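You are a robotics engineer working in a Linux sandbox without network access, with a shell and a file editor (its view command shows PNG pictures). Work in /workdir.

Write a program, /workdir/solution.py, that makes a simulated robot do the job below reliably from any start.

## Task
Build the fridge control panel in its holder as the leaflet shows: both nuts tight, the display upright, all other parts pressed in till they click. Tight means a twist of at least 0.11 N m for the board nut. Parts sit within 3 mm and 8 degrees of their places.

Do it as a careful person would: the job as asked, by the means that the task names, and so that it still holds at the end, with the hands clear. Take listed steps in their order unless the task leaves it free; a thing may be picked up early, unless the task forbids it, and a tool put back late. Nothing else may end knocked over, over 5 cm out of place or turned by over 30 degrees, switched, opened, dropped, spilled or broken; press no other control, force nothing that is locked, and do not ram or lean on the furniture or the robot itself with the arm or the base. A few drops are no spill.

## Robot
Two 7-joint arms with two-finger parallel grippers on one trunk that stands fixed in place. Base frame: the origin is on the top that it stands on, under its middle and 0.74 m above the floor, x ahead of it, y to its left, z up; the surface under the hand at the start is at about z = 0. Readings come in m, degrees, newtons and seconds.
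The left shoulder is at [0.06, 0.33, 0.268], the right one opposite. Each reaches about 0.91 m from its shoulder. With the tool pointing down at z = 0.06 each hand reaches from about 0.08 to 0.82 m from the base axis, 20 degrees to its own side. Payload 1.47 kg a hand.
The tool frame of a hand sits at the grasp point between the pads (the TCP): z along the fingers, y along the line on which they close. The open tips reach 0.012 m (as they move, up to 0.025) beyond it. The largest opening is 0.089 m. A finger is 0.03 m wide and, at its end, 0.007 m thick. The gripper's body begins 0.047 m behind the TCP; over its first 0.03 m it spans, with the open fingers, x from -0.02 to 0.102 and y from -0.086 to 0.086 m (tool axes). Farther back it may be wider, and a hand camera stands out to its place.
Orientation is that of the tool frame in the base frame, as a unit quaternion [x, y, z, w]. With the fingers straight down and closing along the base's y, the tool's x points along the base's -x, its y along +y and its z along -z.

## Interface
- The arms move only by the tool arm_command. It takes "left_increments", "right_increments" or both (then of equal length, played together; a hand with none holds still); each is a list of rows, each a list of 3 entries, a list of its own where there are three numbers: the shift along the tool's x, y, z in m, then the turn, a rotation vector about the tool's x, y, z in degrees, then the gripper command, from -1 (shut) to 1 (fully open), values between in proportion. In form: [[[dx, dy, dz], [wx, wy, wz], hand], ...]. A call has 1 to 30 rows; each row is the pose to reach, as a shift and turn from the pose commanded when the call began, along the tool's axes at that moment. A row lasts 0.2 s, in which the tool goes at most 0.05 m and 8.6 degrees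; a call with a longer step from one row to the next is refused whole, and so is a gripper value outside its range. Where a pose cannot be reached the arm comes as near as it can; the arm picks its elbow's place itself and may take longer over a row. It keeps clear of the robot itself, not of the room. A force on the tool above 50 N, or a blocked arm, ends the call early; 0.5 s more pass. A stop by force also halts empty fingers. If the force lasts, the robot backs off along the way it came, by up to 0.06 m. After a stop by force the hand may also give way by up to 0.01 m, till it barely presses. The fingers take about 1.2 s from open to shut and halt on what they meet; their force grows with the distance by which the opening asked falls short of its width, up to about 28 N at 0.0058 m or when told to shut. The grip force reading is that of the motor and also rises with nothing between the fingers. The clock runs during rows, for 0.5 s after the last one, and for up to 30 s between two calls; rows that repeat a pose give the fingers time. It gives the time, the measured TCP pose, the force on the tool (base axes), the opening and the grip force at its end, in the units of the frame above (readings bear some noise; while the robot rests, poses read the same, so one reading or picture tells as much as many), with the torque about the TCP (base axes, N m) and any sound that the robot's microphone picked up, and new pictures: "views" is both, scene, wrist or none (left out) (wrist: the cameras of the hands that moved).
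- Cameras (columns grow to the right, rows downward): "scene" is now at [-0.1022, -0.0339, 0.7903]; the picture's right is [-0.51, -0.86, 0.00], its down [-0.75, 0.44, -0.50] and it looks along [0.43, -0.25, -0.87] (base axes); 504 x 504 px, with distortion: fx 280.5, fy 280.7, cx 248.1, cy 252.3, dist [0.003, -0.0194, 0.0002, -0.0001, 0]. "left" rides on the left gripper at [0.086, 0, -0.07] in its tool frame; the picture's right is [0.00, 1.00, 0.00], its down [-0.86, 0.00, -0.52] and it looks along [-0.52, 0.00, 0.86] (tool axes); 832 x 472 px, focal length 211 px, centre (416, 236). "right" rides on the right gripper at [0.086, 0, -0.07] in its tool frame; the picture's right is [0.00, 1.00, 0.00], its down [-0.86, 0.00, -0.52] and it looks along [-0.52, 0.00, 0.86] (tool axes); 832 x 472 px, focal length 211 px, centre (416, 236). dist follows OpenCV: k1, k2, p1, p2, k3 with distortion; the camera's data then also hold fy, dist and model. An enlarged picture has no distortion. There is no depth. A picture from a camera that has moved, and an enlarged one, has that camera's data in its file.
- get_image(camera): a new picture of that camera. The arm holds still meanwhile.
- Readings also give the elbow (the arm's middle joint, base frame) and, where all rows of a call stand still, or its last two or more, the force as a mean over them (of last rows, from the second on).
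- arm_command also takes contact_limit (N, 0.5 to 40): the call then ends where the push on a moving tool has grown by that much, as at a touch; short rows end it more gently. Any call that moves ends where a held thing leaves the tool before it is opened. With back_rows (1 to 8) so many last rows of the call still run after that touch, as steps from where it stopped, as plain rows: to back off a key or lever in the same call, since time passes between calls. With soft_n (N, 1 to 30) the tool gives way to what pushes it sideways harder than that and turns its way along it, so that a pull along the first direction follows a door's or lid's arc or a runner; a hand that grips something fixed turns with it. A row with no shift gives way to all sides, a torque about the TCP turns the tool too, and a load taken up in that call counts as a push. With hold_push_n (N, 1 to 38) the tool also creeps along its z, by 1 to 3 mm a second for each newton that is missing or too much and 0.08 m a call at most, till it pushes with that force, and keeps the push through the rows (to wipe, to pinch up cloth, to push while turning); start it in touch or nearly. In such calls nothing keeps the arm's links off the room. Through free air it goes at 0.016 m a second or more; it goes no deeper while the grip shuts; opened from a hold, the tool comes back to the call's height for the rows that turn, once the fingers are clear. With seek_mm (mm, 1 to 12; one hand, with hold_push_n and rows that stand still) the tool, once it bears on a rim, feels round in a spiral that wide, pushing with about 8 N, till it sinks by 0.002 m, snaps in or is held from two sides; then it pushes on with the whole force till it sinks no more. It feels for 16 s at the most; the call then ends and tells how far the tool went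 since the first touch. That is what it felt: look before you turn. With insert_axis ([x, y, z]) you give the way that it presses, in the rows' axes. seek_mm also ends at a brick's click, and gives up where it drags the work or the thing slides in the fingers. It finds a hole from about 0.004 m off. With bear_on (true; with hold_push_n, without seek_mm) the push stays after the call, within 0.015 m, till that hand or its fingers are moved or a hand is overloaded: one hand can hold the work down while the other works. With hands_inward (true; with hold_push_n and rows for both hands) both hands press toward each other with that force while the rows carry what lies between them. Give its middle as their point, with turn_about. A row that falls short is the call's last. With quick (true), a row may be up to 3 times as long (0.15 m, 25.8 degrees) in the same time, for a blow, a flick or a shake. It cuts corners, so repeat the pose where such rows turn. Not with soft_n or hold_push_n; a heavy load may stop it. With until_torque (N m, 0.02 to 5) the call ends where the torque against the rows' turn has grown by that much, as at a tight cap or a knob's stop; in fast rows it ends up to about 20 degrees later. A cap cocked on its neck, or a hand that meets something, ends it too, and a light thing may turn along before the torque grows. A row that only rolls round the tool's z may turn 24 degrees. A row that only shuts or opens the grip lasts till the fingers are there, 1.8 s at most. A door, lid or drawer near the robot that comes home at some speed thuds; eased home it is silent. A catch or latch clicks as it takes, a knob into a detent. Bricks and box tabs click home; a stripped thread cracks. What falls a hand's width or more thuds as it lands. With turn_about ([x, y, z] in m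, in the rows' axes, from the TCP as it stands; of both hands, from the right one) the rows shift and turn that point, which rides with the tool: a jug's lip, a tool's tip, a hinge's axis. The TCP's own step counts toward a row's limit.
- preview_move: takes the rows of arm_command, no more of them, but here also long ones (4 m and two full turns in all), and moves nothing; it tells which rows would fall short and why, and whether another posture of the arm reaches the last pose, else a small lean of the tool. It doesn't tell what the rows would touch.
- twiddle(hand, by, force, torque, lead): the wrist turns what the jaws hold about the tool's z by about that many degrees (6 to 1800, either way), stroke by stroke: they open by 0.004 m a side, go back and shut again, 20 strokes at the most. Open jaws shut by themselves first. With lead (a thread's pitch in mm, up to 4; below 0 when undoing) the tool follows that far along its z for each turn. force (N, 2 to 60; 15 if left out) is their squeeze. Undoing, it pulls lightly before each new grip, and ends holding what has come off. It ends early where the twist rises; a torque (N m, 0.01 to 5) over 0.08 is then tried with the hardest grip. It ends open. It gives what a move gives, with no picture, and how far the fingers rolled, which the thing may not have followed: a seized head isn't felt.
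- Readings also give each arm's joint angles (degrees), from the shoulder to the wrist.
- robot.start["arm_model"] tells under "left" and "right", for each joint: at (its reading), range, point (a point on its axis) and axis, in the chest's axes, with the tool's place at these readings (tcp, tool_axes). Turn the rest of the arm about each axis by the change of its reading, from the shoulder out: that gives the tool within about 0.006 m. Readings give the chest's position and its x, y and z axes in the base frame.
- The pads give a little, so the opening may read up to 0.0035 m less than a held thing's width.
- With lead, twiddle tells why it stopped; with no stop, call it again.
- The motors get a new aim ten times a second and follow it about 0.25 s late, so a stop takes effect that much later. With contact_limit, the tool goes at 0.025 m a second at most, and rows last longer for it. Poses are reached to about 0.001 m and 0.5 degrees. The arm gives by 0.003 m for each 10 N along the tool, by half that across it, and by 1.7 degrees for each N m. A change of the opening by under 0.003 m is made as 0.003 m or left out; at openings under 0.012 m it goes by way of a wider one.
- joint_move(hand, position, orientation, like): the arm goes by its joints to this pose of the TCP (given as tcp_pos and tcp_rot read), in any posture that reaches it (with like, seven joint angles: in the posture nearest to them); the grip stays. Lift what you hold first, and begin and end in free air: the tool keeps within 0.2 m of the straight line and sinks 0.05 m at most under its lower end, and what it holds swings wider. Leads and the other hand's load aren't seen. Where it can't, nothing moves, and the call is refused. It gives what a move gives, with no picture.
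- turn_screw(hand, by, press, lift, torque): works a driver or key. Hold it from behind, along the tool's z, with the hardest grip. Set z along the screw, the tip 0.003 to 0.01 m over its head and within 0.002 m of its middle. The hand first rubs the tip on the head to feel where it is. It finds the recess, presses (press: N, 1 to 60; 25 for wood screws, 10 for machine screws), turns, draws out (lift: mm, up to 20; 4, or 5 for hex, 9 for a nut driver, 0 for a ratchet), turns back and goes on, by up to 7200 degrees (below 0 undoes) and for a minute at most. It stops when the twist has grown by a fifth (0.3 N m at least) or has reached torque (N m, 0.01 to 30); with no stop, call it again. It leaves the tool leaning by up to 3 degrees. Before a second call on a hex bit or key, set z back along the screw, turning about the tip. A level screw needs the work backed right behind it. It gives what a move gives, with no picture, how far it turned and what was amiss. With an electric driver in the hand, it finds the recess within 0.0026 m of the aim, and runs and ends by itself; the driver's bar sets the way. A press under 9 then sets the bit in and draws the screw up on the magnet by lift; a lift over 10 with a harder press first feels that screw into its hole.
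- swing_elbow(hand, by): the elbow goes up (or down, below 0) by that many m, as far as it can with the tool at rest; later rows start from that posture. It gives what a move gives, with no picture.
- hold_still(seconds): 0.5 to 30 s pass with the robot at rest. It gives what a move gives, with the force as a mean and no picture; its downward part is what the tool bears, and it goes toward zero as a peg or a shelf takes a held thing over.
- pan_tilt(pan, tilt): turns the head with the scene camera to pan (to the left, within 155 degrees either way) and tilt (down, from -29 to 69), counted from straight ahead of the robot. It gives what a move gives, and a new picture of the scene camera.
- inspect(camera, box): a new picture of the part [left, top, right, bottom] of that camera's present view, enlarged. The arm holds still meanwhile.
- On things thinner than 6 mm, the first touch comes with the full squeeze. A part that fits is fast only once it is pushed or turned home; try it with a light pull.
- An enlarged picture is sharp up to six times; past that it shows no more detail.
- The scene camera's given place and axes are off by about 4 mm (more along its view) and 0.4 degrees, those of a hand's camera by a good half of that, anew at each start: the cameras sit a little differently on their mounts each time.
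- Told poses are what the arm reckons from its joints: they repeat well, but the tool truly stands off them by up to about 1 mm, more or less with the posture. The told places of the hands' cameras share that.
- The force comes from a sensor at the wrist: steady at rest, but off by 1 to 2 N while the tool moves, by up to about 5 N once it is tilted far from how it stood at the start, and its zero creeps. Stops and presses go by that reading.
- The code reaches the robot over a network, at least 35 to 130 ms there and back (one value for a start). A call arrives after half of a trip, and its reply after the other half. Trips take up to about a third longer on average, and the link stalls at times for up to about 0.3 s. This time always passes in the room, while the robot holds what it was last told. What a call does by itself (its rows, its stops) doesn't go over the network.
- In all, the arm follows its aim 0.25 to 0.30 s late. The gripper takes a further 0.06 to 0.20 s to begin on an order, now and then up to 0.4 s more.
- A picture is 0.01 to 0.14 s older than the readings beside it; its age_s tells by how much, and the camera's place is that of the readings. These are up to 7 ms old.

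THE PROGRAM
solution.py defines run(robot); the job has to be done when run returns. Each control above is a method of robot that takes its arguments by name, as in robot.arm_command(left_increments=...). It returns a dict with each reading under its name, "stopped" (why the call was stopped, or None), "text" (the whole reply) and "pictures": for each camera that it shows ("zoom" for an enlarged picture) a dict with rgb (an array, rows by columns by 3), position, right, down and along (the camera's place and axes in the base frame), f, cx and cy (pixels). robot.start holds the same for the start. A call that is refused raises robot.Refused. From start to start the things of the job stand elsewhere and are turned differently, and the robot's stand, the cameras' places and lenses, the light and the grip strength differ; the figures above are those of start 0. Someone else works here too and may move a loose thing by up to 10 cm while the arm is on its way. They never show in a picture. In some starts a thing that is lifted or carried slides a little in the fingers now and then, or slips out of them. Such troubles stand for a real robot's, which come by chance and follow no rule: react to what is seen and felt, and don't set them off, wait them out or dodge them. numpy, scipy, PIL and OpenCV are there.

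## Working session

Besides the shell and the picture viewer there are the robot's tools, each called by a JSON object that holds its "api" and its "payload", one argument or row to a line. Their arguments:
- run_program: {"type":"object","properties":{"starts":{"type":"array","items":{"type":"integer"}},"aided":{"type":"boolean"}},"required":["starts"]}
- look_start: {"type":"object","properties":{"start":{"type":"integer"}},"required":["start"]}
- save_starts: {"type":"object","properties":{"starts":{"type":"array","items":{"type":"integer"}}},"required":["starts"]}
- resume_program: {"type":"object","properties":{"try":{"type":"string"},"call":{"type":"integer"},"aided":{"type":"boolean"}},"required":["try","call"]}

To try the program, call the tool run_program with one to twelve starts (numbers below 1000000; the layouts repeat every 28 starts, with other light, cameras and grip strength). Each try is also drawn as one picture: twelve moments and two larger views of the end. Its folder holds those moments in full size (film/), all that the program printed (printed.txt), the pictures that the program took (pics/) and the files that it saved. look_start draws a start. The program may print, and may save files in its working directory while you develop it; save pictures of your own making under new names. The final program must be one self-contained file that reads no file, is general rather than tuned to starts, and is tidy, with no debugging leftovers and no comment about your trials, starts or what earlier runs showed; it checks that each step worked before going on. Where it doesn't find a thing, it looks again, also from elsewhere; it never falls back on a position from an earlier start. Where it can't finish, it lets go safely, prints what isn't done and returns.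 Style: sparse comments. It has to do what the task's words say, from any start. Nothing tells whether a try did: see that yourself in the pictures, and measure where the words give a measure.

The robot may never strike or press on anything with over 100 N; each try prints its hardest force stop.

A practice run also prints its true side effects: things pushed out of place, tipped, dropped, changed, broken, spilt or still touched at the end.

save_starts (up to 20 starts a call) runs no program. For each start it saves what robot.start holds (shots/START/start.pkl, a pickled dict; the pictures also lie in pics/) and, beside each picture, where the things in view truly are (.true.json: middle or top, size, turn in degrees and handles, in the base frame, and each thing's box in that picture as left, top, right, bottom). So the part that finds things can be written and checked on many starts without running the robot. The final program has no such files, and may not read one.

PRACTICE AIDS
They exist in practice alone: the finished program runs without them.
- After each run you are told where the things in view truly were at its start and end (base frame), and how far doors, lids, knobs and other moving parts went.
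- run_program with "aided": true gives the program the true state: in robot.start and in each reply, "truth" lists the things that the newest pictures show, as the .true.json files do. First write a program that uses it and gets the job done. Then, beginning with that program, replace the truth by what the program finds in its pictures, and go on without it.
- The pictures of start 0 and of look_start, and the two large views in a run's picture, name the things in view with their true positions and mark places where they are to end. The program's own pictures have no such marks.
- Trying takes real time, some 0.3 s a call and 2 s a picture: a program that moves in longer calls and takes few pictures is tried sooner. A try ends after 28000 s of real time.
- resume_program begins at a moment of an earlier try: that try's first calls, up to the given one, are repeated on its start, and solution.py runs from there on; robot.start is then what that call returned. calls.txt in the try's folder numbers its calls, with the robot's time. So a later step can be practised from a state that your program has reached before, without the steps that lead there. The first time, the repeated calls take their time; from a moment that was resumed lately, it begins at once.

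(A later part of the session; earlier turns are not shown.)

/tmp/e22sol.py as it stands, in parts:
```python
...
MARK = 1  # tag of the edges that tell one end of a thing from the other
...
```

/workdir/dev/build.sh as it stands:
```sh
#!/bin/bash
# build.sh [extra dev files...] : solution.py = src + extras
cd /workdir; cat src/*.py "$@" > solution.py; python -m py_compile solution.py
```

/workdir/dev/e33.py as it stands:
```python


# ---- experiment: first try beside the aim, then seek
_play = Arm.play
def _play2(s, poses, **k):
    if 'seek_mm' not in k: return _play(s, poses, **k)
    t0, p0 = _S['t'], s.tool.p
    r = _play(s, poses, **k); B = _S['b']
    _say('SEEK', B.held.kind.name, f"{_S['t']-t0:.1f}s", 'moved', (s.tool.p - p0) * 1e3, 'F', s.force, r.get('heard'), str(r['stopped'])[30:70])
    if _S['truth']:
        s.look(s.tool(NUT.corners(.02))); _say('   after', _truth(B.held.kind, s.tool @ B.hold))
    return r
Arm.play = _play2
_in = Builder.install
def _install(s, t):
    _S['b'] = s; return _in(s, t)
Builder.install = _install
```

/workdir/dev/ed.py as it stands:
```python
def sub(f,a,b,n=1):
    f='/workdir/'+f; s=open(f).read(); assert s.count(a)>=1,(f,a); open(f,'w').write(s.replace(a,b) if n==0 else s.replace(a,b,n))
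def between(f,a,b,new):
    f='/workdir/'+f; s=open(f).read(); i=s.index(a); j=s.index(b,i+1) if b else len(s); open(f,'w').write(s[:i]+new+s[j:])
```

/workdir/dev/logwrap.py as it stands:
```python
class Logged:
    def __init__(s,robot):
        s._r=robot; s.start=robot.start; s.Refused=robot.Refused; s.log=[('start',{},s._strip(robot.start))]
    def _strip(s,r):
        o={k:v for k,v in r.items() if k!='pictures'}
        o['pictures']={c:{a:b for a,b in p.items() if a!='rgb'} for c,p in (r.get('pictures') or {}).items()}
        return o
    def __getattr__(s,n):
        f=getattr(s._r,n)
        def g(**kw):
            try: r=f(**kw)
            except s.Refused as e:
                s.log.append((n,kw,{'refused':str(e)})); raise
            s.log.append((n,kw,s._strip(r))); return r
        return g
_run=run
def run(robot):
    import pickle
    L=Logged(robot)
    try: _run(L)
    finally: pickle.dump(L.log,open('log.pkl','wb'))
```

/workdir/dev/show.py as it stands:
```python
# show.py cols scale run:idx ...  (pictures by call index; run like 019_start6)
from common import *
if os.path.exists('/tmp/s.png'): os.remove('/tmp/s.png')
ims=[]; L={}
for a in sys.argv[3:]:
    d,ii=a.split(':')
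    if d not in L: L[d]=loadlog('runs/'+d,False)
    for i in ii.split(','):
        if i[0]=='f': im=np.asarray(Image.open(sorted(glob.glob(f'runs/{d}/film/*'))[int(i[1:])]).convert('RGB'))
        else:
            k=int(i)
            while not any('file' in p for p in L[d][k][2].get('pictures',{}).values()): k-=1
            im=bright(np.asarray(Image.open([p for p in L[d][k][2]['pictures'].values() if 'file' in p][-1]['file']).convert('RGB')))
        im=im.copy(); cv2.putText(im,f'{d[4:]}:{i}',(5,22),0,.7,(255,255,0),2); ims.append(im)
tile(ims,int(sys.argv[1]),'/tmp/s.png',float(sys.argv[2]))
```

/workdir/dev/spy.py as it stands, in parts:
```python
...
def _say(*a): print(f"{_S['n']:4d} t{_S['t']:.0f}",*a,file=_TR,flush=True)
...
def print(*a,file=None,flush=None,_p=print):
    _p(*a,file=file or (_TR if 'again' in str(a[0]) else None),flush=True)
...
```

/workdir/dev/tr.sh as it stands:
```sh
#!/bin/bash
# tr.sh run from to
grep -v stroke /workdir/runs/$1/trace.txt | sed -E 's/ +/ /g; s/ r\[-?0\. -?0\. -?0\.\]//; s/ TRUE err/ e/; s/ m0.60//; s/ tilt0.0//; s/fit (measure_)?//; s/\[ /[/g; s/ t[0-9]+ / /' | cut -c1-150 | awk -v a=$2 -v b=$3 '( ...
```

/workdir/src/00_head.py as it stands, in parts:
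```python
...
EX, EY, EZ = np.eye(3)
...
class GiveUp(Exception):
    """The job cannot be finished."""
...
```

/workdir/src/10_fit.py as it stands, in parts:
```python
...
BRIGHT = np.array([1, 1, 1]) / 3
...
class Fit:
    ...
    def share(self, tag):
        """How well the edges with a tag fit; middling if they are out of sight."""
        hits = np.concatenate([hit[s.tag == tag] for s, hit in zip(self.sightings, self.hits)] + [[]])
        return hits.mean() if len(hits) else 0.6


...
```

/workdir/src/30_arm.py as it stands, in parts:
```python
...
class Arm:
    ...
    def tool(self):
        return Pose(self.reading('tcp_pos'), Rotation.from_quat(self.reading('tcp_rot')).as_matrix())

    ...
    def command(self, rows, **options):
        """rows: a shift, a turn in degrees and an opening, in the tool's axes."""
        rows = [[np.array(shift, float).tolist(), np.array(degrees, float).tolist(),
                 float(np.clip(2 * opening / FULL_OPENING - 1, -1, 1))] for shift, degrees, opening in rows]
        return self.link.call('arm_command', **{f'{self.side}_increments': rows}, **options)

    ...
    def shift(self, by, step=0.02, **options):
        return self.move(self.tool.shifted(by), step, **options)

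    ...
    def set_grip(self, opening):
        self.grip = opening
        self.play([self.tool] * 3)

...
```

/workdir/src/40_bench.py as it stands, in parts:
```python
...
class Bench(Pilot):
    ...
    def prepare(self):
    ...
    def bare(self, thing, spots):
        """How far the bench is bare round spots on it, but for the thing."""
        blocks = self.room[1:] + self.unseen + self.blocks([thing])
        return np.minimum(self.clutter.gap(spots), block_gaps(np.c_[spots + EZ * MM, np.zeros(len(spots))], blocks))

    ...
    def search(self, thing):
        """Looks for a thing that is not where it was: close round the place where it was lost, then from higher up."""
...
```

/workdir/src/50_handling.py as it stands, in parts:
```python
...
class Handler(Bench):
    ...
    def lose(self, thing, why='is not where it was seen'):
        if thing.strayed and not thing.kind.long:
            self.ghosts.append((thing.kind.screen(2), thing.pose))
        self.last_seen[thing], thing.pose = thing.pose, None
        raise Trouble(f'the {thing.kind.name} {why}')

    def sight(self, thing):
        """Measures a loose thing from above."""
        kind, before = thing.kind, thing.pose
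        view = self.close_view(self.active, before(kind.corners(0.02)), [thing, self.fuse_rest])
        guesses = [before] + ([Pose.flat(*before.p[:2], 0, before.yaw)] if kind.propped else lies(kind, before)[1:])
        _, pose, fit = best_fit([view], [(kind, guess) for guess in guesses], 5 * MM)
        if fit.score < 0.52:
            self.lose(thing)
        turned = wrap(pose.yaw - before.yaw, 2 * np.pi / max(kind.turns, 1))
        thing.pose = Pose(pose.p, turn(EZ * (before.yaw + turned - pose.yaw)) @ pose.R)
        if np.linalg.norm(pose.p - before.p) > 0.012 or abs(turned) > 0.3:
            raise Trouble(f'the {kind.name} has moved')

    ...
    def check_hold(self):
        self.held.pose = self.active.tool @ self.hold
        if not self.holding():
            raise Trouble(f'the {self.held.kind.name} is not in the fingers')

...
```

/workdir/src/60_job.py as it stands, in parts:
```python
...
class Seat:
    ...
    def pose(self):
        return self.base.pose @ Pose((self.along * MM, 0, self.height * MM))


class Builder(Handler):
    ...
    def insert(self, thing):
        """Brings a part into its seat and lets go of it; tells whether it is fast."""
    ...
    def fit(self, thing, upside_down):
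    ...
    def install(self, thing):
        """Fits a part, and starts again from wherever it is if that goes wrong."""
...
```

```bash
cd /workdir; dev/tr.sh 037_start173 739 900 | cut -c1-125 | head -34; echo; dev/tr.sh 037_start231 1282 1420 | cut -c1-125 | head -30
```

```text
 739 refine buzzer s0.84 n43 d[1. 1.6 0. ] e[-0. 0.4 -0.5] yaw0.0 tilt0 z[0.029, 0.046]
 739 PLAN relay 1
 746 best sight relay s0.86 n136 d[2.1 0.8 0. ] e[0.8 0.4 0. ] yaw-0.3 tilt0 z[0.0, 0.018]
 751 take == relay right g20@0,0,13 o20.0 lean0 q[24. -35. -43. 165. 148. -47. -147.]
 753 REFUSED joint_move was refused: it found no way there; nothing moved
 762 DROPPED relay
 762 RAISE Trouble the relay is not in the fingers
 767 examine 0.09 5s NO e[-15.4 -12.7 29.4] yaw1.7 tilt32 z[0.028, 0.058]
 787 examine 0.04 4s NO e[-0.3 2.6 -5. ] yaw-26.6 tilt32 z[0.028, 0.058]
 791 examine 0.04 4s NO e[-2.9 -0.9 -5. ] yaw-96.5 tilt32 z[0.028, 0.058]
 811 RAISE search GiveUp the relay is nowhere to be seen
 811 GAVEUP the relay is nowhere to be seen
 811 PLAN display 1
 816 best sight display s0.78 m0.99 n196 d[1.7 0.3 0. ] e[0.2 0.1 0. ] yaw0.5 tilt0 z[0.0, 0.018]
 821 take == display right g24@0,0,13 o24.0 lean25 q[-38. -21. 2. 174. 0. 2. 1.]
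 829 put_down 
 833 best sight display s0.94 m1.00 n196 d[-0.3 1.3 0. ] e[-0.3 0.3 0. ] yaw-0.1 tilt0 z[0.0, 0.018]
 840 take == display right g24@0,0,13 o24.0 lean0 q[-11. -5. -19. 146. -2. 38. -148.]
 845 DROPPED display
 845 RAISE Trouble the display is not in the fingers
 850 examine 0.09 17s NO e[-1.9 3.2 29.7] yaw-1.5 tilt0 z[0.034, 0.052]
 872 examine 0.04 6s display/inverted [475.9 -249.5 12.4] e[161.9 40.5 -21.6] yaw84.5 tilt0 z[0.034, 0.052]
 872 search display/inverted [475.9 -249.5 12.4] e[161.9 40.5 -21.6] yaw84.5 tilt0 z[0.034, 0.052]
 874 RAISE tip_over Trouble the display is out of reach
 880 examine 0.09 2s display/inverted [477.9 -247.9 17.2] e[163.9 42.1 -16.8] yaw84.7 tilt0 z[0.034, 0.052]
 884 examine 0.04 3s display/inverted [477.9 -250.4 33.9] e[163.9 39.6 -0.1] yaw84.9 tilt0 z[0.034, 0.052]
 884 search display/inverted [477.9 -250.4 33.9] e[163.9 39.6 -0.1] yaw84.9 tilt0 z[0.034, 0.052]
 887 best sight display/inverted s0.35 n120 d[1.3 0.2 0. ] e[165.2 39.7 -0.1] yaw84.3 tilt0 z[0.034, 0.052]
 887 RAISE take Trouble the display is not where it was seen
 892 examine 0.09 12s NO e[163.9 39.6 -0.1] yaw84.9 tilt0 z[0.034, 0.052]

1282 refine display s0.93 n147 d[-0.1 -0.8 0. ] e[0.4 0. -0. ] yaw0.5 tilt0 z[0.029, 0.047]
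1282 PLAN cover 0
1289 plate pin/plate s0.84 n158 d[-1.8 0.2 0.5] 
1292 best sight cover s0.91 m0.95 n385 d[0.1 1.4 0. ] e[-0.2 2.1 0. ] yaw-0.3 tilt0 z[0.0, 0.034]
1298 take == cover right g56@0,0,13 o56.0 lean0 q[13. -14. -1. 153. -0. 40. -78.]
1300 DROPPED cover
1300 RAISE Trouble the cover is not in the fingers
1314 search cover [446.5 -242.4 -0. ] e[-0.7 0.6 -0. ] yaw179.9 tilt180 z[0.0, 0.034]
1320 plate pin/plate s0.82 n151 d[1.4 0.1 1.7] 
1325 best sight cover s0.64 m0.04 n430 d[0.3 9.4 -0.8] tilt0.4 e[-0.2 10.1 -0.8] yaw179.9 tilt180 z[0.0, 0.034]
1330 take == cover right g56@70,0,13 o56.0 lean0 q[11. 2. 13. 136. -1. 42. -65.]
1333 measure_hold cover s0.40 hold[-66.6 0.2 50.2] e[0.1 -12.6 -7. ] yaw-179.6 tilt180 z[0.063, 0.099]
1334 RAISE Trouble the right hand has met something
1344 put_down 
1350 plate pin/plate s0.80 n148 d[0.1 0.2 1.9] 
1355 best sight cover s0.61 m0.03 n480 d[0.1 -6.5 -0.8] tilt0.3 e[0.9 4.5 -1.6] yaw179.9 tilt180 z[0.0, 0.034]
1362 take == cover right g56@70,0,13 o56.0 lean0 q[11. 1. 11. 137. -0. 41. -66.]
1365 measure_hold cover s0.41 hold[-63.6 0.4 48.5] e[-0.3 -9.8 -8. ] yaw-179.6 tilt180 z[0.064, 0.1]
1366 RAISE Trouble the right hand has met something
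1375 put_down 
1381 plate pin/plate s0.80 n148 d[0.1 -0. 1.9] r[0. 0. -0.] 
1386 best sight cover s0.68 m0.04 n480 d[-0.1 -9.1 0.2] tilt0.3 e[-0.1 0.5 -1.4] yaw-179.7 tilt180 z[0.0, 0.034]
1391 take == cover right g56@70,0,13 o56.0 lean0 q[20. 1. 1. 138. -0. 41. -68.]
1395 measure_hold cover s0.37 hold[-63.7 0.3 49.8] e[-0.4 -5.9 -7.6] yaw-179.6 tilt180 z[0.065, 0.099]
1396 RAISE Trouble the right hand has met something
1408 put_down 
1414 plate pin/plate s0.77 n150 d[0.2 -0.1 1.7] 
1419 best sight cover s0.65 m0.04 n480 d[-0.6 -5. -0. ] tilt0.5 e[0. 0.5 -1.5] yaw-179.9 tilt180 z[0.0, 0.034]
```

```bash
cd /workdir && python dev/show.py 3 0.6 037_start173:765,785,789,848,850 037_start115:1600; dev/tr.sh 037_start115 1583 1740 | cut -c1-125 | head -24; grep -h "best sight" runs/03[256]*/trace.txt | grep -v "/lying\|/inv" | grep -o "sight [a-z]* s[0-9.]* m[0-9.]*" | awk '$2=="board"||$2=="cover"||$2=="display"{print $2, $4, $3}' | sort -k2,2 | head -12 | tr '\n' ';'
```

```text
1583 refine orange cap s0.74 n66 d[1. 0.1 0. ] e[-0.3 -0.1 0. ] yaw0.0 tilt0 z[0.046, 0.062]
1583 PLAN blue cap 0
1587 best sight blue cap s0.88 n66 d[-0.8 0.6 0. ] e[0.4 0.6 0. ] yaw0.0 tilt0 z[0.0, 0.016]
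1593 take == blue cap right g15@0,0,13 o14.8 lean25 q[9. 8. -15. 140. 29. 8. -33.]
1594 HEARD thud
1595 HEARD thud, thud
1595 DROPPED blue cap
1595 RAISE put_down Trouble the blue cap is not in the fingers
1600 examine 0.09 1s NO e[-15.6 -101.7 826. ] yaw0.0 tilt0 z[-0.74, -0.724]
1637 RAISE search GiveUp the blue cap is nowhere to be seen
1637 GAVEUP the blue cap is nowhere to be seen
1637 PLAN green cap 2
1642 best sight green cap s0.85 n66 d[1.1 0.8 0. ] e[-0.3 1.2 0. ] yaw0.0 tilt0 z[0.0, 0.016]
1650 take == green cap right g15@0,0,13 o14.8 lean25 q[30. -14. 0. 163. -138. -39. 55.]
1657 put_down 
1662 best sight green cap s0.91 n66 d[-0.1 0.1 0. ] e[-0.1 0.1 0. ] yaw0.0 tilt0 z[0.0, 0.016]
1670 STOP arm_command stopped in row 7 (right hand): the held thing left the tool; the commanded pose is now the measured one
1670 RAISE take Trouble the green cap is not in the fingers
1676 examine 0.09 2s green cap/lying [143.8 33. 0. ] e[-0.2 -0. -0.5] yaw-93.0 tilt91 z[-0.003, 0.018]
1680 examine 0.04 2s green cap/lying [144.1 32.6 0. ] e[0.1 -0.4 -0.5] yaw-90.5 tilt91 z[-0.003, 0.018]
1680 search green cap/lying [144.1 32.6 0. ] e[0.1 -0.4 -0.5] yaw-90.5 tilt91 z[-0.003, 0.018]
1684 best sight green cap/lying s0.92 n66 d[-0.9 0.7 0. ] e[-0.8 0.3 -0.5] yaw-90.9 tilt91 z[-0.003, 0.018]
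1688 take == green cap right g15@0,0,13 o14.8 lean0 q[53. -7. 25. 147. 5. 40. -39.]
1689 STOP joint_move stopped (right hand): the held thing left the tool; the commanded pose is now the measured one
cover m0.60 s0.76;cover m0.60 s0.78;cover m0.60 s0.83;cover m0.60 s0.85;cover m0.60 s0.87;cover m0.60 s0.87;cover m0.60 s0.88;cover m0.60 s0.89;cover m0.60 s0.90;cover m0.60 s0.91;cover m0.60 s0.93;cover m0.60 s0.93;
```

View /tmp/s.png

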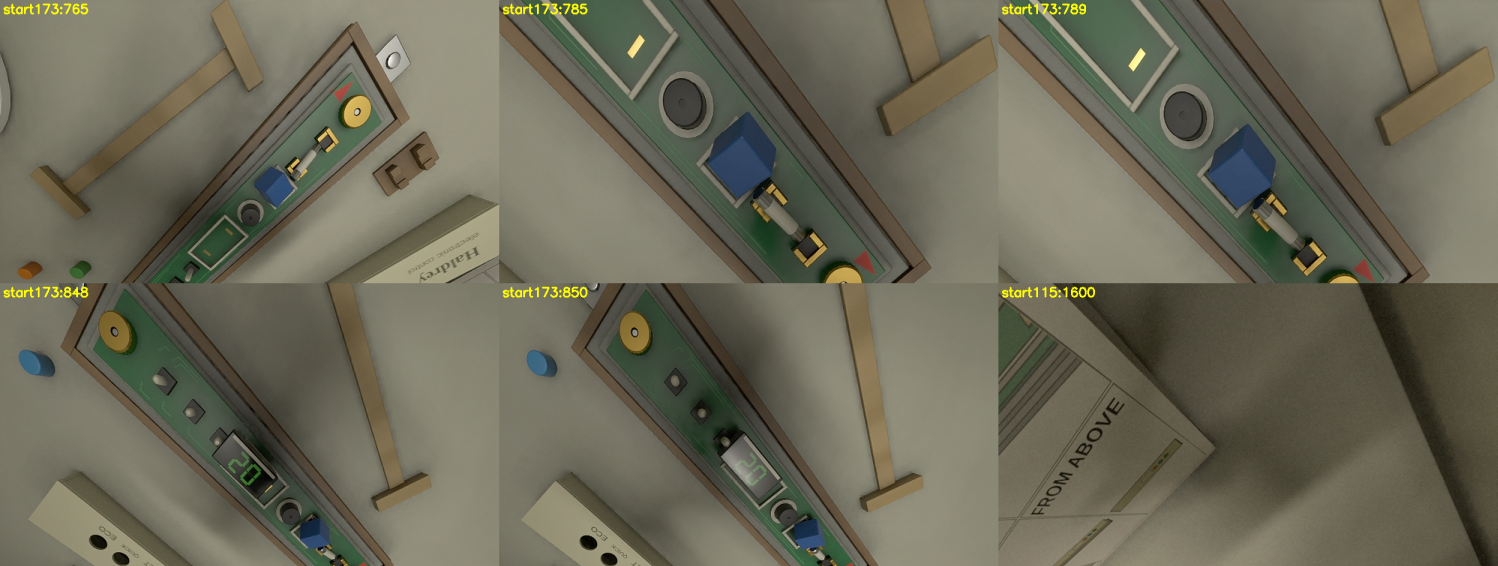

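```bash
cd /workdir && cat > dev/sl.py <<'E'
import glob,re,sys
for d in sorted(sum((glob.glob('runs/'+p+'*') for p in sys.argv[1:]),[])):
    try: T=open(d+'/trace.txt').read().split('\n')
    except Exception: continue
    if any('PLAN' in l for l in T): continue
    take=None
    for i,l in enumerate(T):
        m=re.match(r'\s*(\d+) t\d+ take == (.*?) (right|left)',l)
        if m: take=(int(m[1]),m[2]); continue
        m=re.match(r'\s*(\d+) t\d+ (STOP (\w+).*left the tool|RAISE.*not in the fingers)',l)
        if m and take:
            nx=next((re.search(r'tilt\d+ z\[.*\]',x)[0] for x in T[i+1:] if re.search(r'tilt\d+ z\[',x) and ('search' in x or 'examine' in x or 'refine' in x)),None)
            end=open(d+'/printed.txt').read().strip().split('\n')[-1][:50]
            print(d[5:],take[1],'+%d'%(int(m[1])-take[0]),m[3],nx,'|',end); take=None
E
python dev/sl.py 02[5-9] 03[0-6]
```

```text
025_start6 orange cap +1 joint_move None | TROUBLE nut the nut is not in the fingers
025_start6 nut +13 None None | TROUBLE nut the nut is not in the fingers
027_start1 board +2 None tilt0 z[0.0, 0.026] | Stopped, because the buzzer could not be fitted. N
027_start1 nut +2 None tilt0 z[0.0, 0.011] | Stopped, because the buzzer could not be fitted. N
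027_start1 nut +2 None tilt0 z[0.0, 0.011] | Stopped, because the buzzer could not be fitted. N
027_start1 fuse +2 None tilt54 z[-0.001, 0.008] | Stopped, because the buzzer could not be fitted. N
027_start4 board +2 None tilt0 z[0.012, 0.038] | Stopped, because the fuse could not be fitted. Not
027_start4 nut +2 None tilt0 z[0.0, 0.011] | Stopped, because the fuse could not be fitted. Not
027_start4 nut +2 None tilt180 z[0.0, 0.011] | Stopped, because the fuse could not be fitted. Not
027_start4 fuse +2 None tilt128 z[-0.001, 0.008] | Stopped, because the fuse could not be fitted. Not
028_start1 board +2 None tilt0 z[0.0, 0.026] | Stopped, because the board could not be fitted. No
028_start1 board +10 arm_command tilt0 z[0.026, 0.052] | Stopped, because the board could not be fitted. No
028_start22 board +2 None tilt0 z[0.012, 0.038] | Stopped, because the fuse could not be fitted. Not
028_start22 nut +2 None tilt0 z[0.0, 0.011] | Stopped, because the fuse could not be fitted. Not
028_start22 nut +2 None tilt0 z[0.0, 0.011] | Stopped, because the fuse could not be fitted. Not
028_start22 fuse +2 None tilt152 z[-0.001, 0.008] | Stopped, because the fuse could not be fitted. Not
028_start4 board +2 None tilt0 z[0.012, 0.038] | Stopped, because the nut could not be fitted. Not 
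028_start4 nut +2 None tilt0 z[0.064, 0.075] | Stopped, because the nut could not be fitted. Not 
028_start4 nut +2 None tilt0 z[0.0, 0.011] | Stopped, because the nut could not be fitted. Not 
028_start8 board +2 None tilt24 z[0.0, 0.041] | Stopped, because the board could not be fitted. No
028_start9 board +2 None tilt0 z[0.0, 0.026] | Stopped, because the fuse could not be fitted. Not
028_start9 nut +2 None tilt0 z[0.0, 0.011] | Stopped, because the fuse could not be fitted. Not
028_start9 nut +2 None tilt0 z[0.0, 0.011] | Stopped, because the fuse could not be fitted. Not
028_start9 fuse +2 None tilt14 z[-0.001, 0.007] | Stopped, because the fuse could not be fitted. Not
030_start101 green cap +2 arm_command None | Stopped, because the green cap could not be fitted
030_start108 nut +3 arm_command tilt0 z[0.0, 0.011] | Stopped, because the display could not be fitted. 
030_start110 fuse +31 arm_command tilt19 z[0.04, 0.053] | Stopped, because the fuse could not be fitted. Not
030_start91 board +1 None tilt33 z[0.0, 0.045] | Stopped, because the fuse could not be fitted. Not
030_start92 board +18 arm_command tilt0 z[0.026, 0.052] | The panel is built.
031_start101 display +38 arm_command tilt0 z[0.0, 0.034] | The panel is built.
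031_start122 display +39 arm_command tilt0 z[0.0, 0.034] | The panel is built.
031_start135 display +42 arm_command tilt0 z[0.0, 0.034] | The panel is built.
031_start91 board +1 None tilt5 z[0.026, 0.062] | The panel is built.
031_start98 nut +3 arm_command tilt0 z[0.0, 0.011] | The panel is built.
032_start113 orange cap +2 arm_command tilt91 z[-0.001, 0.016] | The panel is built.
032_start116 board +3 joint_move tilt12 z[0.007, 0.065] | The panel is built.
032_start116 board +1 joint_move tilt15 z[0.004, 0.061] | The panel is built.
032_start116 orange cap +3 joint_move tilt180 z[0.0, 0.016] | The panel is built.
032_start133 board +27 arm_command tilt0 z[0.0, 0.011] | The panel is built.
032_start133 nut +22 arm_command tilt180 z[0.0, 0.011] | The panel is built.
032_start139 buzzer +2 joint_move tilt0 z[0.066, 0.083] | The panel is built.
033_start203 board +1 None None | Stopped, because the board is nowhere to be seen. 
033_start204 orange cap +24 arm_command tilt0 z[0.0, 0.016] | The panel is built.
033_start210 nut +168 arm_command tilt0 z[0.0, 0.011] | Stopped, because the orange cap could not be fitte
033_start210 orange cap +1 joint_move tilt91 z[-0.001, 0.016] | Stopped, because the orange cap could not be fitte
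033_start222 board +23 arm_command tilt0 z[0.0, 0.026] | SystemError: dev budget
033_start222 fuse +41 arm_command tilt90 z[-0.003, 0.019] | SystemError: dev budget
033_start222 blue cap +62 arm_command tilt0 z[0.0, 0.016] | SystemError: dev budget
035_start249 orange cap +1 None tilt91 z[-0.003, 0.018] | SystemError: dev budget
035_start249 orange cap +1 joint_move tilt91 z[-0.003, 0.018] | SystemError: dev budget
036_start280 nut +1 joint_move tilt0 z[0.0, 0.011] | The panel is built.
036_start280 green cap +1 joint_move tilt91 z[-0.003, 0.018] | The panel is built.
036_start280 green cap +2 joint_move tilt0 z[0.0, 0.016] | The panel is built.
036_start280 green cap +1 joint_move tilt0 z[0.0, 0.016] | The panel is built.
```

```bash
cd /workdir && cat > /tmp/e.py <<'E'
import sys; sys.path.insert(0,'dev')
from ed import *
sub('src/50_handling.py','''        if fit.score < 0.52:
            self.lose(thing)
''','''        if fit.score < 0.52 or kind.long and fit.share(MARK) < 0.15:
            self.lose(thing)
''')
E
python /tmp/e.py; grep -h "best sight" runs/03[0-7]*/trace.txt | grep -o "sight [a-z]* s[0-9.]* m[0-9.]*" | awk '$2=="board"{print $4, $3}' | sort | head -8 | tr '\n' ';'
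cat > dev/e34.py <<'E'


import os
_S['calls'],_S['secs']=520,1500
_N=int(os.getcwd().split('start')[-1]); _rng=np.random.default_rng(_N+2000); _left=[2]; _bring=Handler.bring
def _drop(s,targets,near):
    th=s.held; seat=s.seats[th].pose
    if th is s.fuse and _left[0]:
        _left[0]-=1; arm=s.active; a=_rng.uniform(0,7); d=np.array([np.cos(a),np.sin(a),0])
        for _ in range(20):
            if s.bare(th,((th.pose.p+d*.04)*[1,1,0])[None])[0]>.015: break
            a=_rng.uniform(0,7); d=np.array([np.cos(a),np.sin(a),0])
        arm.shift(d*.025+EZ*.005); d=arm.tool.R.T@(d*.007); o=th.width+.008
        arm.command([(d*k,0*EZ,0 if k<2 else o) for k in (1,2,3)]); arm.set_grip(0); _say('DROPPED',th.kind.name)
        s.check_hold()
    return _bring(s,targets,near)
Handler.bring=_drop
def _build(B):
    B.prepare(); B.install(B.board); _say('PLAN'); B.install(B.fuse); raise GiveUp('TEST DONE')
Builder.build=_build
E
bash dev/build.sh dev/spy.py dev/e34.py dev/logwrap.py
```

```text
m0.41 s0.32;m0.46 s0.62;m0.70 s0.77;m0.72 s0.81;m0.86 s0.81;m0.86 s0.83;m0.86 s0.84;m0.87 s0.82;
```

{"api": "run_program", "payload": {
  "starts": [116,147,176,205,234,262],
  "aided": true
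}}

```text
start 116: the program ran to its end; ended at 281 s after 197 calls; force stops 0; side effects: none; picture: runs/038_start116/film.png
truly, at the start (base frame, m): circuit board middle [0.211, -0.189, 0.025], turned 91.0 degrees; board nut middle [0.412, 0.1, 0.006], turned 15.0 degrees; board nut middle [0.407, -0.312, 0.006], turned -53.0 degrees; fuse middle [0.292, 0.07, 0.015], turned -120.0 degrees; relay middle [0.412, -0.175, 0.009], turned 162.0 degrees; buzzer middle [0.136, -0.147, 0.009], turned 64.0 degrees; number display middle [0.467, -0.381, 0.009], turned -25.0 degrees; panel cover middle [0.489, -0.169, 0.017], turned -90.0 degrees; orange key cap middle [0.146, -0.255, 0.008], turned 166.0 degrees; blue key cap middle [0.247, -0.411, 0.008], turned -97.0 degrees; green key cap middle [0.274, -0.367, 0.008], turned 64.0 degrees; panel back plate middle [0.315, -0.165, 0.026], turned -90.0 degrees; leaflet middle [0.637, -0.144, 0.133], turned -91.0 degrees; board rest middle [0.221, -0.202, 0.006], turned -87.0 degrees; fuse rest middle [0.292, 0.07, 0.007], turned -120.0 degrees; dishcloth middle [0.391, 0.224, 0.016], its own corners [[0.37, 0.205, 0.001], [0.388, 0.119, 0.009], [0.335, 0.232, 0.035], [0.481, 0.317, 0.001]], 32% lying open
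truly, at the end (base frame, m): circuit board middle [0.316, -0.165, 0.039], turned -90.0 degrees; board nut middle [0.412, 0.1, 0.006], turned 15.0 degrees; board nut middle [0.407, -0.312, 0.006], turned -53.0 degrees; fuse middle [0.316, -0.067, 0.038], turned -90.0 degrees; relay middle [0.412, -0.175, 0.009], turned 162.0 degrees; buzzer middle [0.136, -0.147, 0.009], turned 64.0 degrees; number display middle [0.467, -0.381, 0.009], turned -25.0 degrees; panel cover middle [0.489, -0.169, 0.017], turned -90.0 degrees; orange key cap middle [0.146, -0.255, 0.008], turned 166.0 degrees; blue key cap middle [0.247, -0.411, 0.008], turned -97.0 degrees; green key cap middle [0.274, -0.367, 0.008], turned 64.0 degrees; scouring block middle [0.265, 0.346, 0.039], turned 0.0 degrees; mist bottle middle [0.265, 0.417, 0.056], turned -90.0 degrees; dishcloth middle [0.391, 0.224, 0.016], its own corners [[0.37, 0.205, 0.001], [0.388, 0.119, 0.009], [0.335, 0.232, 0.035], [0.481, 0.317, 0.001]], 32% lying open; drip cup middle [0.265, 0.488, 0.022], turned -90.0 degrees; teal cleaning caddy middle [0.425, 0.477, 0.023], turned -90.0 degrees
Stopped, because TEST DONE. Not fitted: nut, nut, buzzer, relay, display, cover, orange cap, blue cap, green cap.

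start 147: the program ran to its end; ended at 243 s after 185 calls; force stops 0; side effects: none; picture: runs/038_start147/film.png
truly, at the start (base frame, m): circuit board middle [0.159, -0.28, 0.025], turned 86.0 degrees; board nut middle [0.101, -0.182, 0.006], turned -75.0 degrees; board nut middle [0.332, -0.246, 0.006], turned -144.0 degrees; fuse middle [0.387, -0.054, 0.015], turned -87.0 degrees; relay middle [0.439, -0.066, 0.009], turned -47.0 degrees; buzzer middle [0.247, 0.054, 0.009], turned -78.0 degrees; panel cover middle [0.391, -0.26, 0.017], turned -90.0 degrees; orange key cap middle [0.304, -0.44, 0.008], turned 144.0 degrees; blue key cap middle [0.409, -0.466, 0.008], turned -63.0 degrees; green key cap middle [0.273, -0.488, 0.008], turned 43.0 degrees; fuse rest middle [0.388, -0.054, 0.007], turned -87.0 degrees; leaflet middle [0.579, -0.252, 0.133], turned -92.0 degrees; dishcloth middle [0.341, 0.174, 0.016], its own corners [[0.32, 0.156, 0.001], [0.338, 0.069, 0.009], [0.285, 0.182, 0.035], [0.431, 0.267, 0.001]], 32% lying open; panel back plate middle [0.265, -0.215, 0.026], turned -90.0 degrees; board rest middle [0.175, -0.189, 0.006], turned -87.0 degrees
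truly, at the end (base frame, m): circuit board middle [0.265, -0.217, 0.039], turned -90.0 degrees; board nut middle [0.101, -0.182, 0.006], turned -75.0 degrees; board nut middle [0.332, -0.246, 0.006], turned -144.0 degrees; fuse middle [0.265, -0.118, 0.038], turned -90.0 degrees; relay middle [0.439, -0.066, 0.009], turned -47.0 degrees; buzzer middle [0.247, 0.054, 0.009], turned -78.0 degrees; number display middle [0.208, -0.478, 0.009], turned 154.0 degrees; panel cover middle [0.391, -0.26, 0.017], turned -90.0 degrees; orange key cap middle [0.304, -0.44, 0.008], turned 144.0 degrees; blue key cap middle [0.409, -0.466, 0.008], turned -63.0 degrees; green key cap middle [0.273, -0.488, 0.008], turned 43.0 degrees; mist bottle middle [0.215, 0.367, 0.056], turned -90.0 degrees; scouring block middle [0.215, 0.296, 0.039], turned 0.0 degrees; teal cleaning caddy middle [0.375, 0.427, 0.023], turned -90.0 degrees; leaflet middle [0.594, 0.402, 0.133], turned -90.0 degrees; dishcloth middle [0.341, 0.174, 0.016], its own corners [[0.32, 0.156, 0.001], [0.338, 0.069, 0.009], [0.285, 0.182, 0.035], [0.431, 0.267, 0.001]], 32% lying open
Stopped, because TEST DONE. Not fitted: nut, nut, buzzer, relay, display, cover, orange cap, blue cap, green cap.

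start 176: the program ran to its end; ended at 230 s after 160 calls; force stops 0; side effects: none; picture: runs/038_start176/film.png
truly, at the start (base frame, m): circuit board middle [0.222, -0.26, 0.025], turned -90.0 degrees; board nut middle [0.058, -0.13, 0.006], turned 177.0 degrees; board nut middle [0.396, -0.378, 0.006], turned 5.0 degrees; fuse middle [0.374, -0.051, 0.015], turned -61.0 degrees; relay middle [0.151, -0.087, 0.009], turned 11.0 degrees; buzzer middle [0.205, -0.069, 0.009], turned 5.0 degrees; number display middle [0.196, -0.525, 0.009], turned 91.0 degrees; panel cover middle [0.453, -0.332, 0.017], turned -91.0 degrees; orange key cap middle [0.167, -0.297, 0.008], turned -64.0 degrees; blue key cap middle [0.371, -0.303, 0.008], turned 172.0 degrees; green key cap middle [0.206, -0.462, 0.008], turned 82.0 degrees; fuse rest middle [0.375, -0.051, 0.007], turned -61.0 degrees; leaflet middle [0.64, -0.233, 0.133], turned -94.0 degrees; dishcloth middle [0.391, 0.124, 0.016], its own corners [[0.37, 0.105, 0.001], [0.388, 0.019, 0.009], [0.335, 0.132, 0.035], [0.481, 0.217, 0.001]], 32% lying open; panel back plate middle [0.315, -0.265, 0.026], turned -90.0 degrees; board rest middle [0.222, -0.26, 0.006], turned -90.0 degrees
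truly, at the end (base frame, m): circuit board middle [0.315, -0.266, 0.039], turned -90.0 degrees; board nut middle [0.058, -0.13, 0.006], turned 177.0 degrees; board nut middle [0.396, -0.378, 0.006], turned 5.0 degrees; fuse middle [0.315, -0.168, 0.038], turned -90.0 degrees; relay middle [0.151, -0.087, 0.009], turned 11.0 degrees; buzzer middle [0.205, -0.069, 0.009], turned 5.0 degrees; number display middle [0.196, -0.525, 0.009], turned 91.0 degrees; panel cover middle [0.453, -0.332, 0.017], turned -91.0 degrees; orange key cap middle [0.167, -0.297, 0.008], turned -64.0 degrees; blue key cap middle [0.371, -0.303, 0.008], turned 172.0 degrees; green key cap middle [0.206, -0.462, 0.008], turned 82.0 degrees; mist bottle middle [0.265, 0.317, 0.056], turned -90.0 degrees; scouring block middle [0.265, 0.246, 0.039], turned 0.0 degrees; drip cup middle [0.265, 0.388, 0.022], turned -90.0 degrees; teal cleaning caddy middle [0.425, 0.377, 0.023], turned -90.0 degrees; handle divider middle [0.41, 0.555, 0.069], turned -90.0 degrees
Stopped, because TEST DONE. Not fitted: nut, nut, buzzer, relay, display, cover, orange cap, blue cap, green cap.

start 205: the program ran to its end; ended at 194 s after 142 calls; force stops 0; side effects: none; picture: runs/038_start205/film.png
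truly, at the start (base frame, m): circuit board middle [0.173, -0.644, 0.013], turned -15.0 degrees; board nut middle [0.208, -0.21, 0.006], turned -152.0 degrees; board nut middle [0.159, -0.493, 0.006], turned -127.0 degrees; fuse middle [0.393, -0.202, 0.015], turned -72.0 degrees; relay middle [0.443, -0.131, 0.009], turned -63.0 degrees; buzzer middle [0.23, -0.119, 0.009], turned 97.0 degrees; number display middle [0.158, -0.26, 0.009], turned 79.0 degrees; panel cover middle [0.48, -0.365, 0.017], turned -90.0 degrees; orange key cap middle [0.413, -0.279, 0.008], turned 8.0 degrees; blue key cap middle [0.488, -0.589, 0.008], turned 153.0 degrees; green key cap middle [0.418, -0.564, 0.008], turned -154.0 degrees; dishcloth middle [0.391, 0.024, 0.016], its own corners [[0.37, 0.005, 0.001], [0.388, -0.081, 0.009], [0.335, 0.032, 0.035], [0.481, 0.117, 0.001]], 32% lying open; fuse rest middle [0.393, -0.202, 0.007], turned -72.0 degrees; leaflet middle [0.637, -0.31, 0.133], turned -85.0 degrees; board rest middle [0.22, -0.365, 0.006], turned -90.0 degrees; scouring block middle [0.265, 0.146, 0.039], turned 0.0 degrees
truly, at the end (base frame, m): circuit board middle [0.314, -0.365, 0.039], turned -90.0 degrees; board nut middle [0.208, -0.21, 0.006], turned -152.0 degrees; board nut middle [0.159, -0.493, 0.006], turned -127.0 degrees; fuse middle [0.314, -0.267, 0.038], turned -90.0 degrees; relay middle [0.443, -0.131, 0.009], turned -63.0 degrees; buzzer middle [0.23, -0.119, 0.009], turned 97.0 degrees; number display middle [0.158, -0.26, 0.009], turned 79.0 degrees; panel cover middle [0.48, -0.365, 0.017], turned -90.0 degrees; orange key cap middle [0.413, -0.279, 0.008], turned 8.0 degrees; blue key cap middle [0.488, -0.589, 0.008], turned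 153.0 degrees; green key cap middle [0.418, -0.564, 0.008], turned -154.0 degrees; handle divider middle [0.41, 0.455, 0.069], turned -90.0 degrees; mist bottle middle [0.265, 0.217, 0.056], turned -90.0 degrees; scrubbing brush middle [0.265, 0.43, 0.039], turned -90.0 degrees; drip cup middle [0.265, 0.288, 0.022], turned -90.0 degrees; teal cleaning caddy middle [0.425, 0.277, 0.023], turned -90.0 degrees
Stopped, because TEST DONE. Not fitted: nut, nut, buzzer, relay, display, cover, orange cap, blue cap, green cap.

start 234: the program ran to its end; ended at 258 s after 177 calls; force stops 0; side effects: none; picture: runs/038_start234/film.png
truly, at the start (base frame, m): circuit board middle [0.222, -0.183, 0.025], turned -91.0 degrees; board nut middle [0.219, 0.035, 0.006], turned -59.0 degrees; board nut middle [0.395, -0.176, 0.006], turned -177.0 degrees; fuse middle [0.384, 0.042, 0.015], turned -87.0 degrees; relay middle [0.479, -0.43, 0.009], turned -24.0 degrees; buzzer middle [0.303, -0.431, 0.009], turned -26.0 degrees; number display middle [0.081, -0.156, 0.009], turned -44.0 degrees; panel cover middle [0.471, -0.161, 0.017], turned -87.0 degrees; orange key cap middle [0.386, -0.366, 0.008], turned 155.0 degrees; blue key cap middle [0.185, -0.389, 0.008], turned -91.0 degrees; green key cap middle [0.388, -0.229, 0.008], turned -20.0 degrees; panel back plate middle [0.315, -0.165, 0.026], turned -90.0 degrees; fuse rest middle [0.385, 0.042, 0.007], turned -87.0 degrees; board rest middle [0.222, -0.183, 0.006], turned -91.0 degrees; leaflet middle [0.638, -0.23, 0.133], turned -87.0 degrees; dishcloth middle [0.391, 0.224, 0.016], its own corners [[0.37, 0.206, 0.001], [0.388, 0.119, 0.009], [0.335, 0.232, 0.035], [0.481, 0.317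, 0.001]], 32% lying open
truly, at the end (base frame, m): circuit board middle [0.315, -0.166, 0.039], turned -90.0 degrees; board nut middle [0.219, 0.035, 0.006], turned -59.0 degrees; board nut middle [0.395, -0.176, 0.006], turned -177.0 degrees; fuse middle [0.316, -0.068, 0.038], turned -90.0 degrees; relay middle [0.479, -0.43, 0.009], turned -24.0 degrees; buzzer middle [0.303, -0.431, 0.009], turned -26.0 degrees; number display middle [0.081, -0.156, 0.009], turned -44.0 degrees; panel cover middle [0.471, -0.161, 0.017], turned -87.0 degrees; orange key cap middle [0.386, -0.366, 0.008], turned 155.0 degrees; blue key cap middle [0.185, -0.389, 0.008], turned -91.0 degrees; green key cap middle [0.388, -0.229, 0.008], turned -20.0 degrees; scouring block middle [0.265, 0.346, 0.039], turned 0.0 degrees; mist bottle middle [0.265, 0.417, 0.056], turned -90.0 degrees; dishcloth middle [0.391, 0.224, 0.016], its own corners [[0.37, 0.206, 0.001], [0.388, 0.119, 0.009], [0.335, 0.232, 0.035], [0.481, 0.317, 0.001]], 32% lying open; drip cup middle [0.265, 0.488, 0.022], turned -90.0 degrees; teal cleaning caddy middle [0.425, 0.477, 0.023], turned -90.0 degrees
Stopped, because TEST DONE. Not fitted: nut, nut, buzzer, relay, display, cover, orange cap, blue cap, green cap.

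start 262: the program ran to its end; ended at 189 s after 144 calls; force stops 0; side effects: none; picture: runs/038_start262/film.png
truly, at the start (base frame, m): circuit board middle [0.221, -0.183, 0.025], turned -91.0 degrees; board nut middle [0.219, 0.035, 0.006], turned -59.0 degrees; board nut middle [0.394, -0.176, 0.006], turned -177.0 degrees; fuse middle [0.384, 0.042, 0.015], turned -87.0 degrees; relay middle [0.478, -0.43, 0.009], turned -24.0 degrees; buzzer middle [0.303, -0.432, 0.009], turned -26.0 degrees; number display middle [0.081, -0.156, 0.009], turned -44.0 degrees; panel cover middle [0.471, -0.162, 0.017], turned -87.0 degrees; orange key cap middle [0.386, -0.366, 0.008], turned 155.0 degrees; blue key cap middle [0.185, -0.389, 0.008], turned -91.0 degrees; green key cap middle [0.388, -0.229, 0.008], turned -20.0 degrees; fuse rest middle [0.385, 0.042, 0.007], turned -87.0 degrees; panel back plate middle [0.315, -0.165, 0.026], turned -90.0 degrees; leaflet middle [0.638, -0.23, 0.133], turned -87.0 degrees; board rest middle [0.221, -0.183, 0.006], turned -91.0 degrees; dishcloth middle [0.391, 0.224, 0.016], its own corners [[0.37, 0.205, 0.001], [0.388, 0.119, 0.009], [0.335, 0.232, 0.035], [0.481, 0.317, 0.001]], 32% lying open
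truly, at the end (base frame, m): circuit board middle [0.315, -0.165, 0.039], turned -90.0 degrees; board nut middle [0.219, 0.035, 0.006], turned -59.0 degrees; board nut middle [0.394, -0.176, 0.006], turned -177.0 degrees; fuse middle [0.316, -0.067, 0.038], turned -90.0 degrees; relay middle [0.478, -0.43, 0.009], turned -24.0 degrees; buzzer middle [0.303, -0.432, 0.009], turned -26.0 degrees; number display middle [0.081, -0.156, 0.009], turned -44.0 degrees; panel cover middle [0.471, -0.162, 0.017], turned -87.0 degrees; orange key cap middle [0.386, -0.366, 0.008], turned 155.0 degrees; blue key cap middle [0.185, -0.389, 0.008], turned -91.0 degrees; green key cap middle [0.388, -0.229, 0.008], turned -20.0 degrees; scouring block middle [0.265, 0.346, 0.039], turned 0.0 degrees; mist bottle middle [0.265, 0.417, 0.056], turned -90.0 degrees; dishcloth middle [0.391, 0.224, 0.016], its own corners [[0.37, 0.205, 0.001], [0.388, 0.119, 0.009], [0.335, 0.232, 0.035], [0.481, 0.317, 0.001]], 32% lying open; drip cup middle [0.265, 0.488, 0.022], turned -90.0 degrees; teal cleaning caddy middle [0.425, 0.477, 0.023], turned -90.0 degrees
Stopped, because TEST DONE. Not fitted: nut, nut, buzzer, relay, display, cover, orange cap, blue cap, green cap.
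```

```bash
cd /workdir && for d in runs/038_*; do echo "$d: $(grep 'Trying again' $d/trace.txt | sed 's/Trying again: the //' | tr '\n' ' ')"; done
bash dev/build.sh dev/spy.py dev/e33.py dev/logwrap.py
```

```text
runs/038_start116: fuse is not in the fingers. fingers do not get round the fuse. fuse is not in the fingers. fuse is not where it was seen. 
runs/038_start147: fuse is not in the fingers. fuse is not in the fingers. 
runs/038_start176: fuse is not in the fingers. fuse is not in the fingers. 
runs/038_start205: fuse is not in the fingers. fuse is not in the fingers. 
runs/038_start234: fuse is not in the fingers. fuse is not in the fingers. 
runs/038_start262: fuse is not in the fingers. fuse is not in the fingers. 
```

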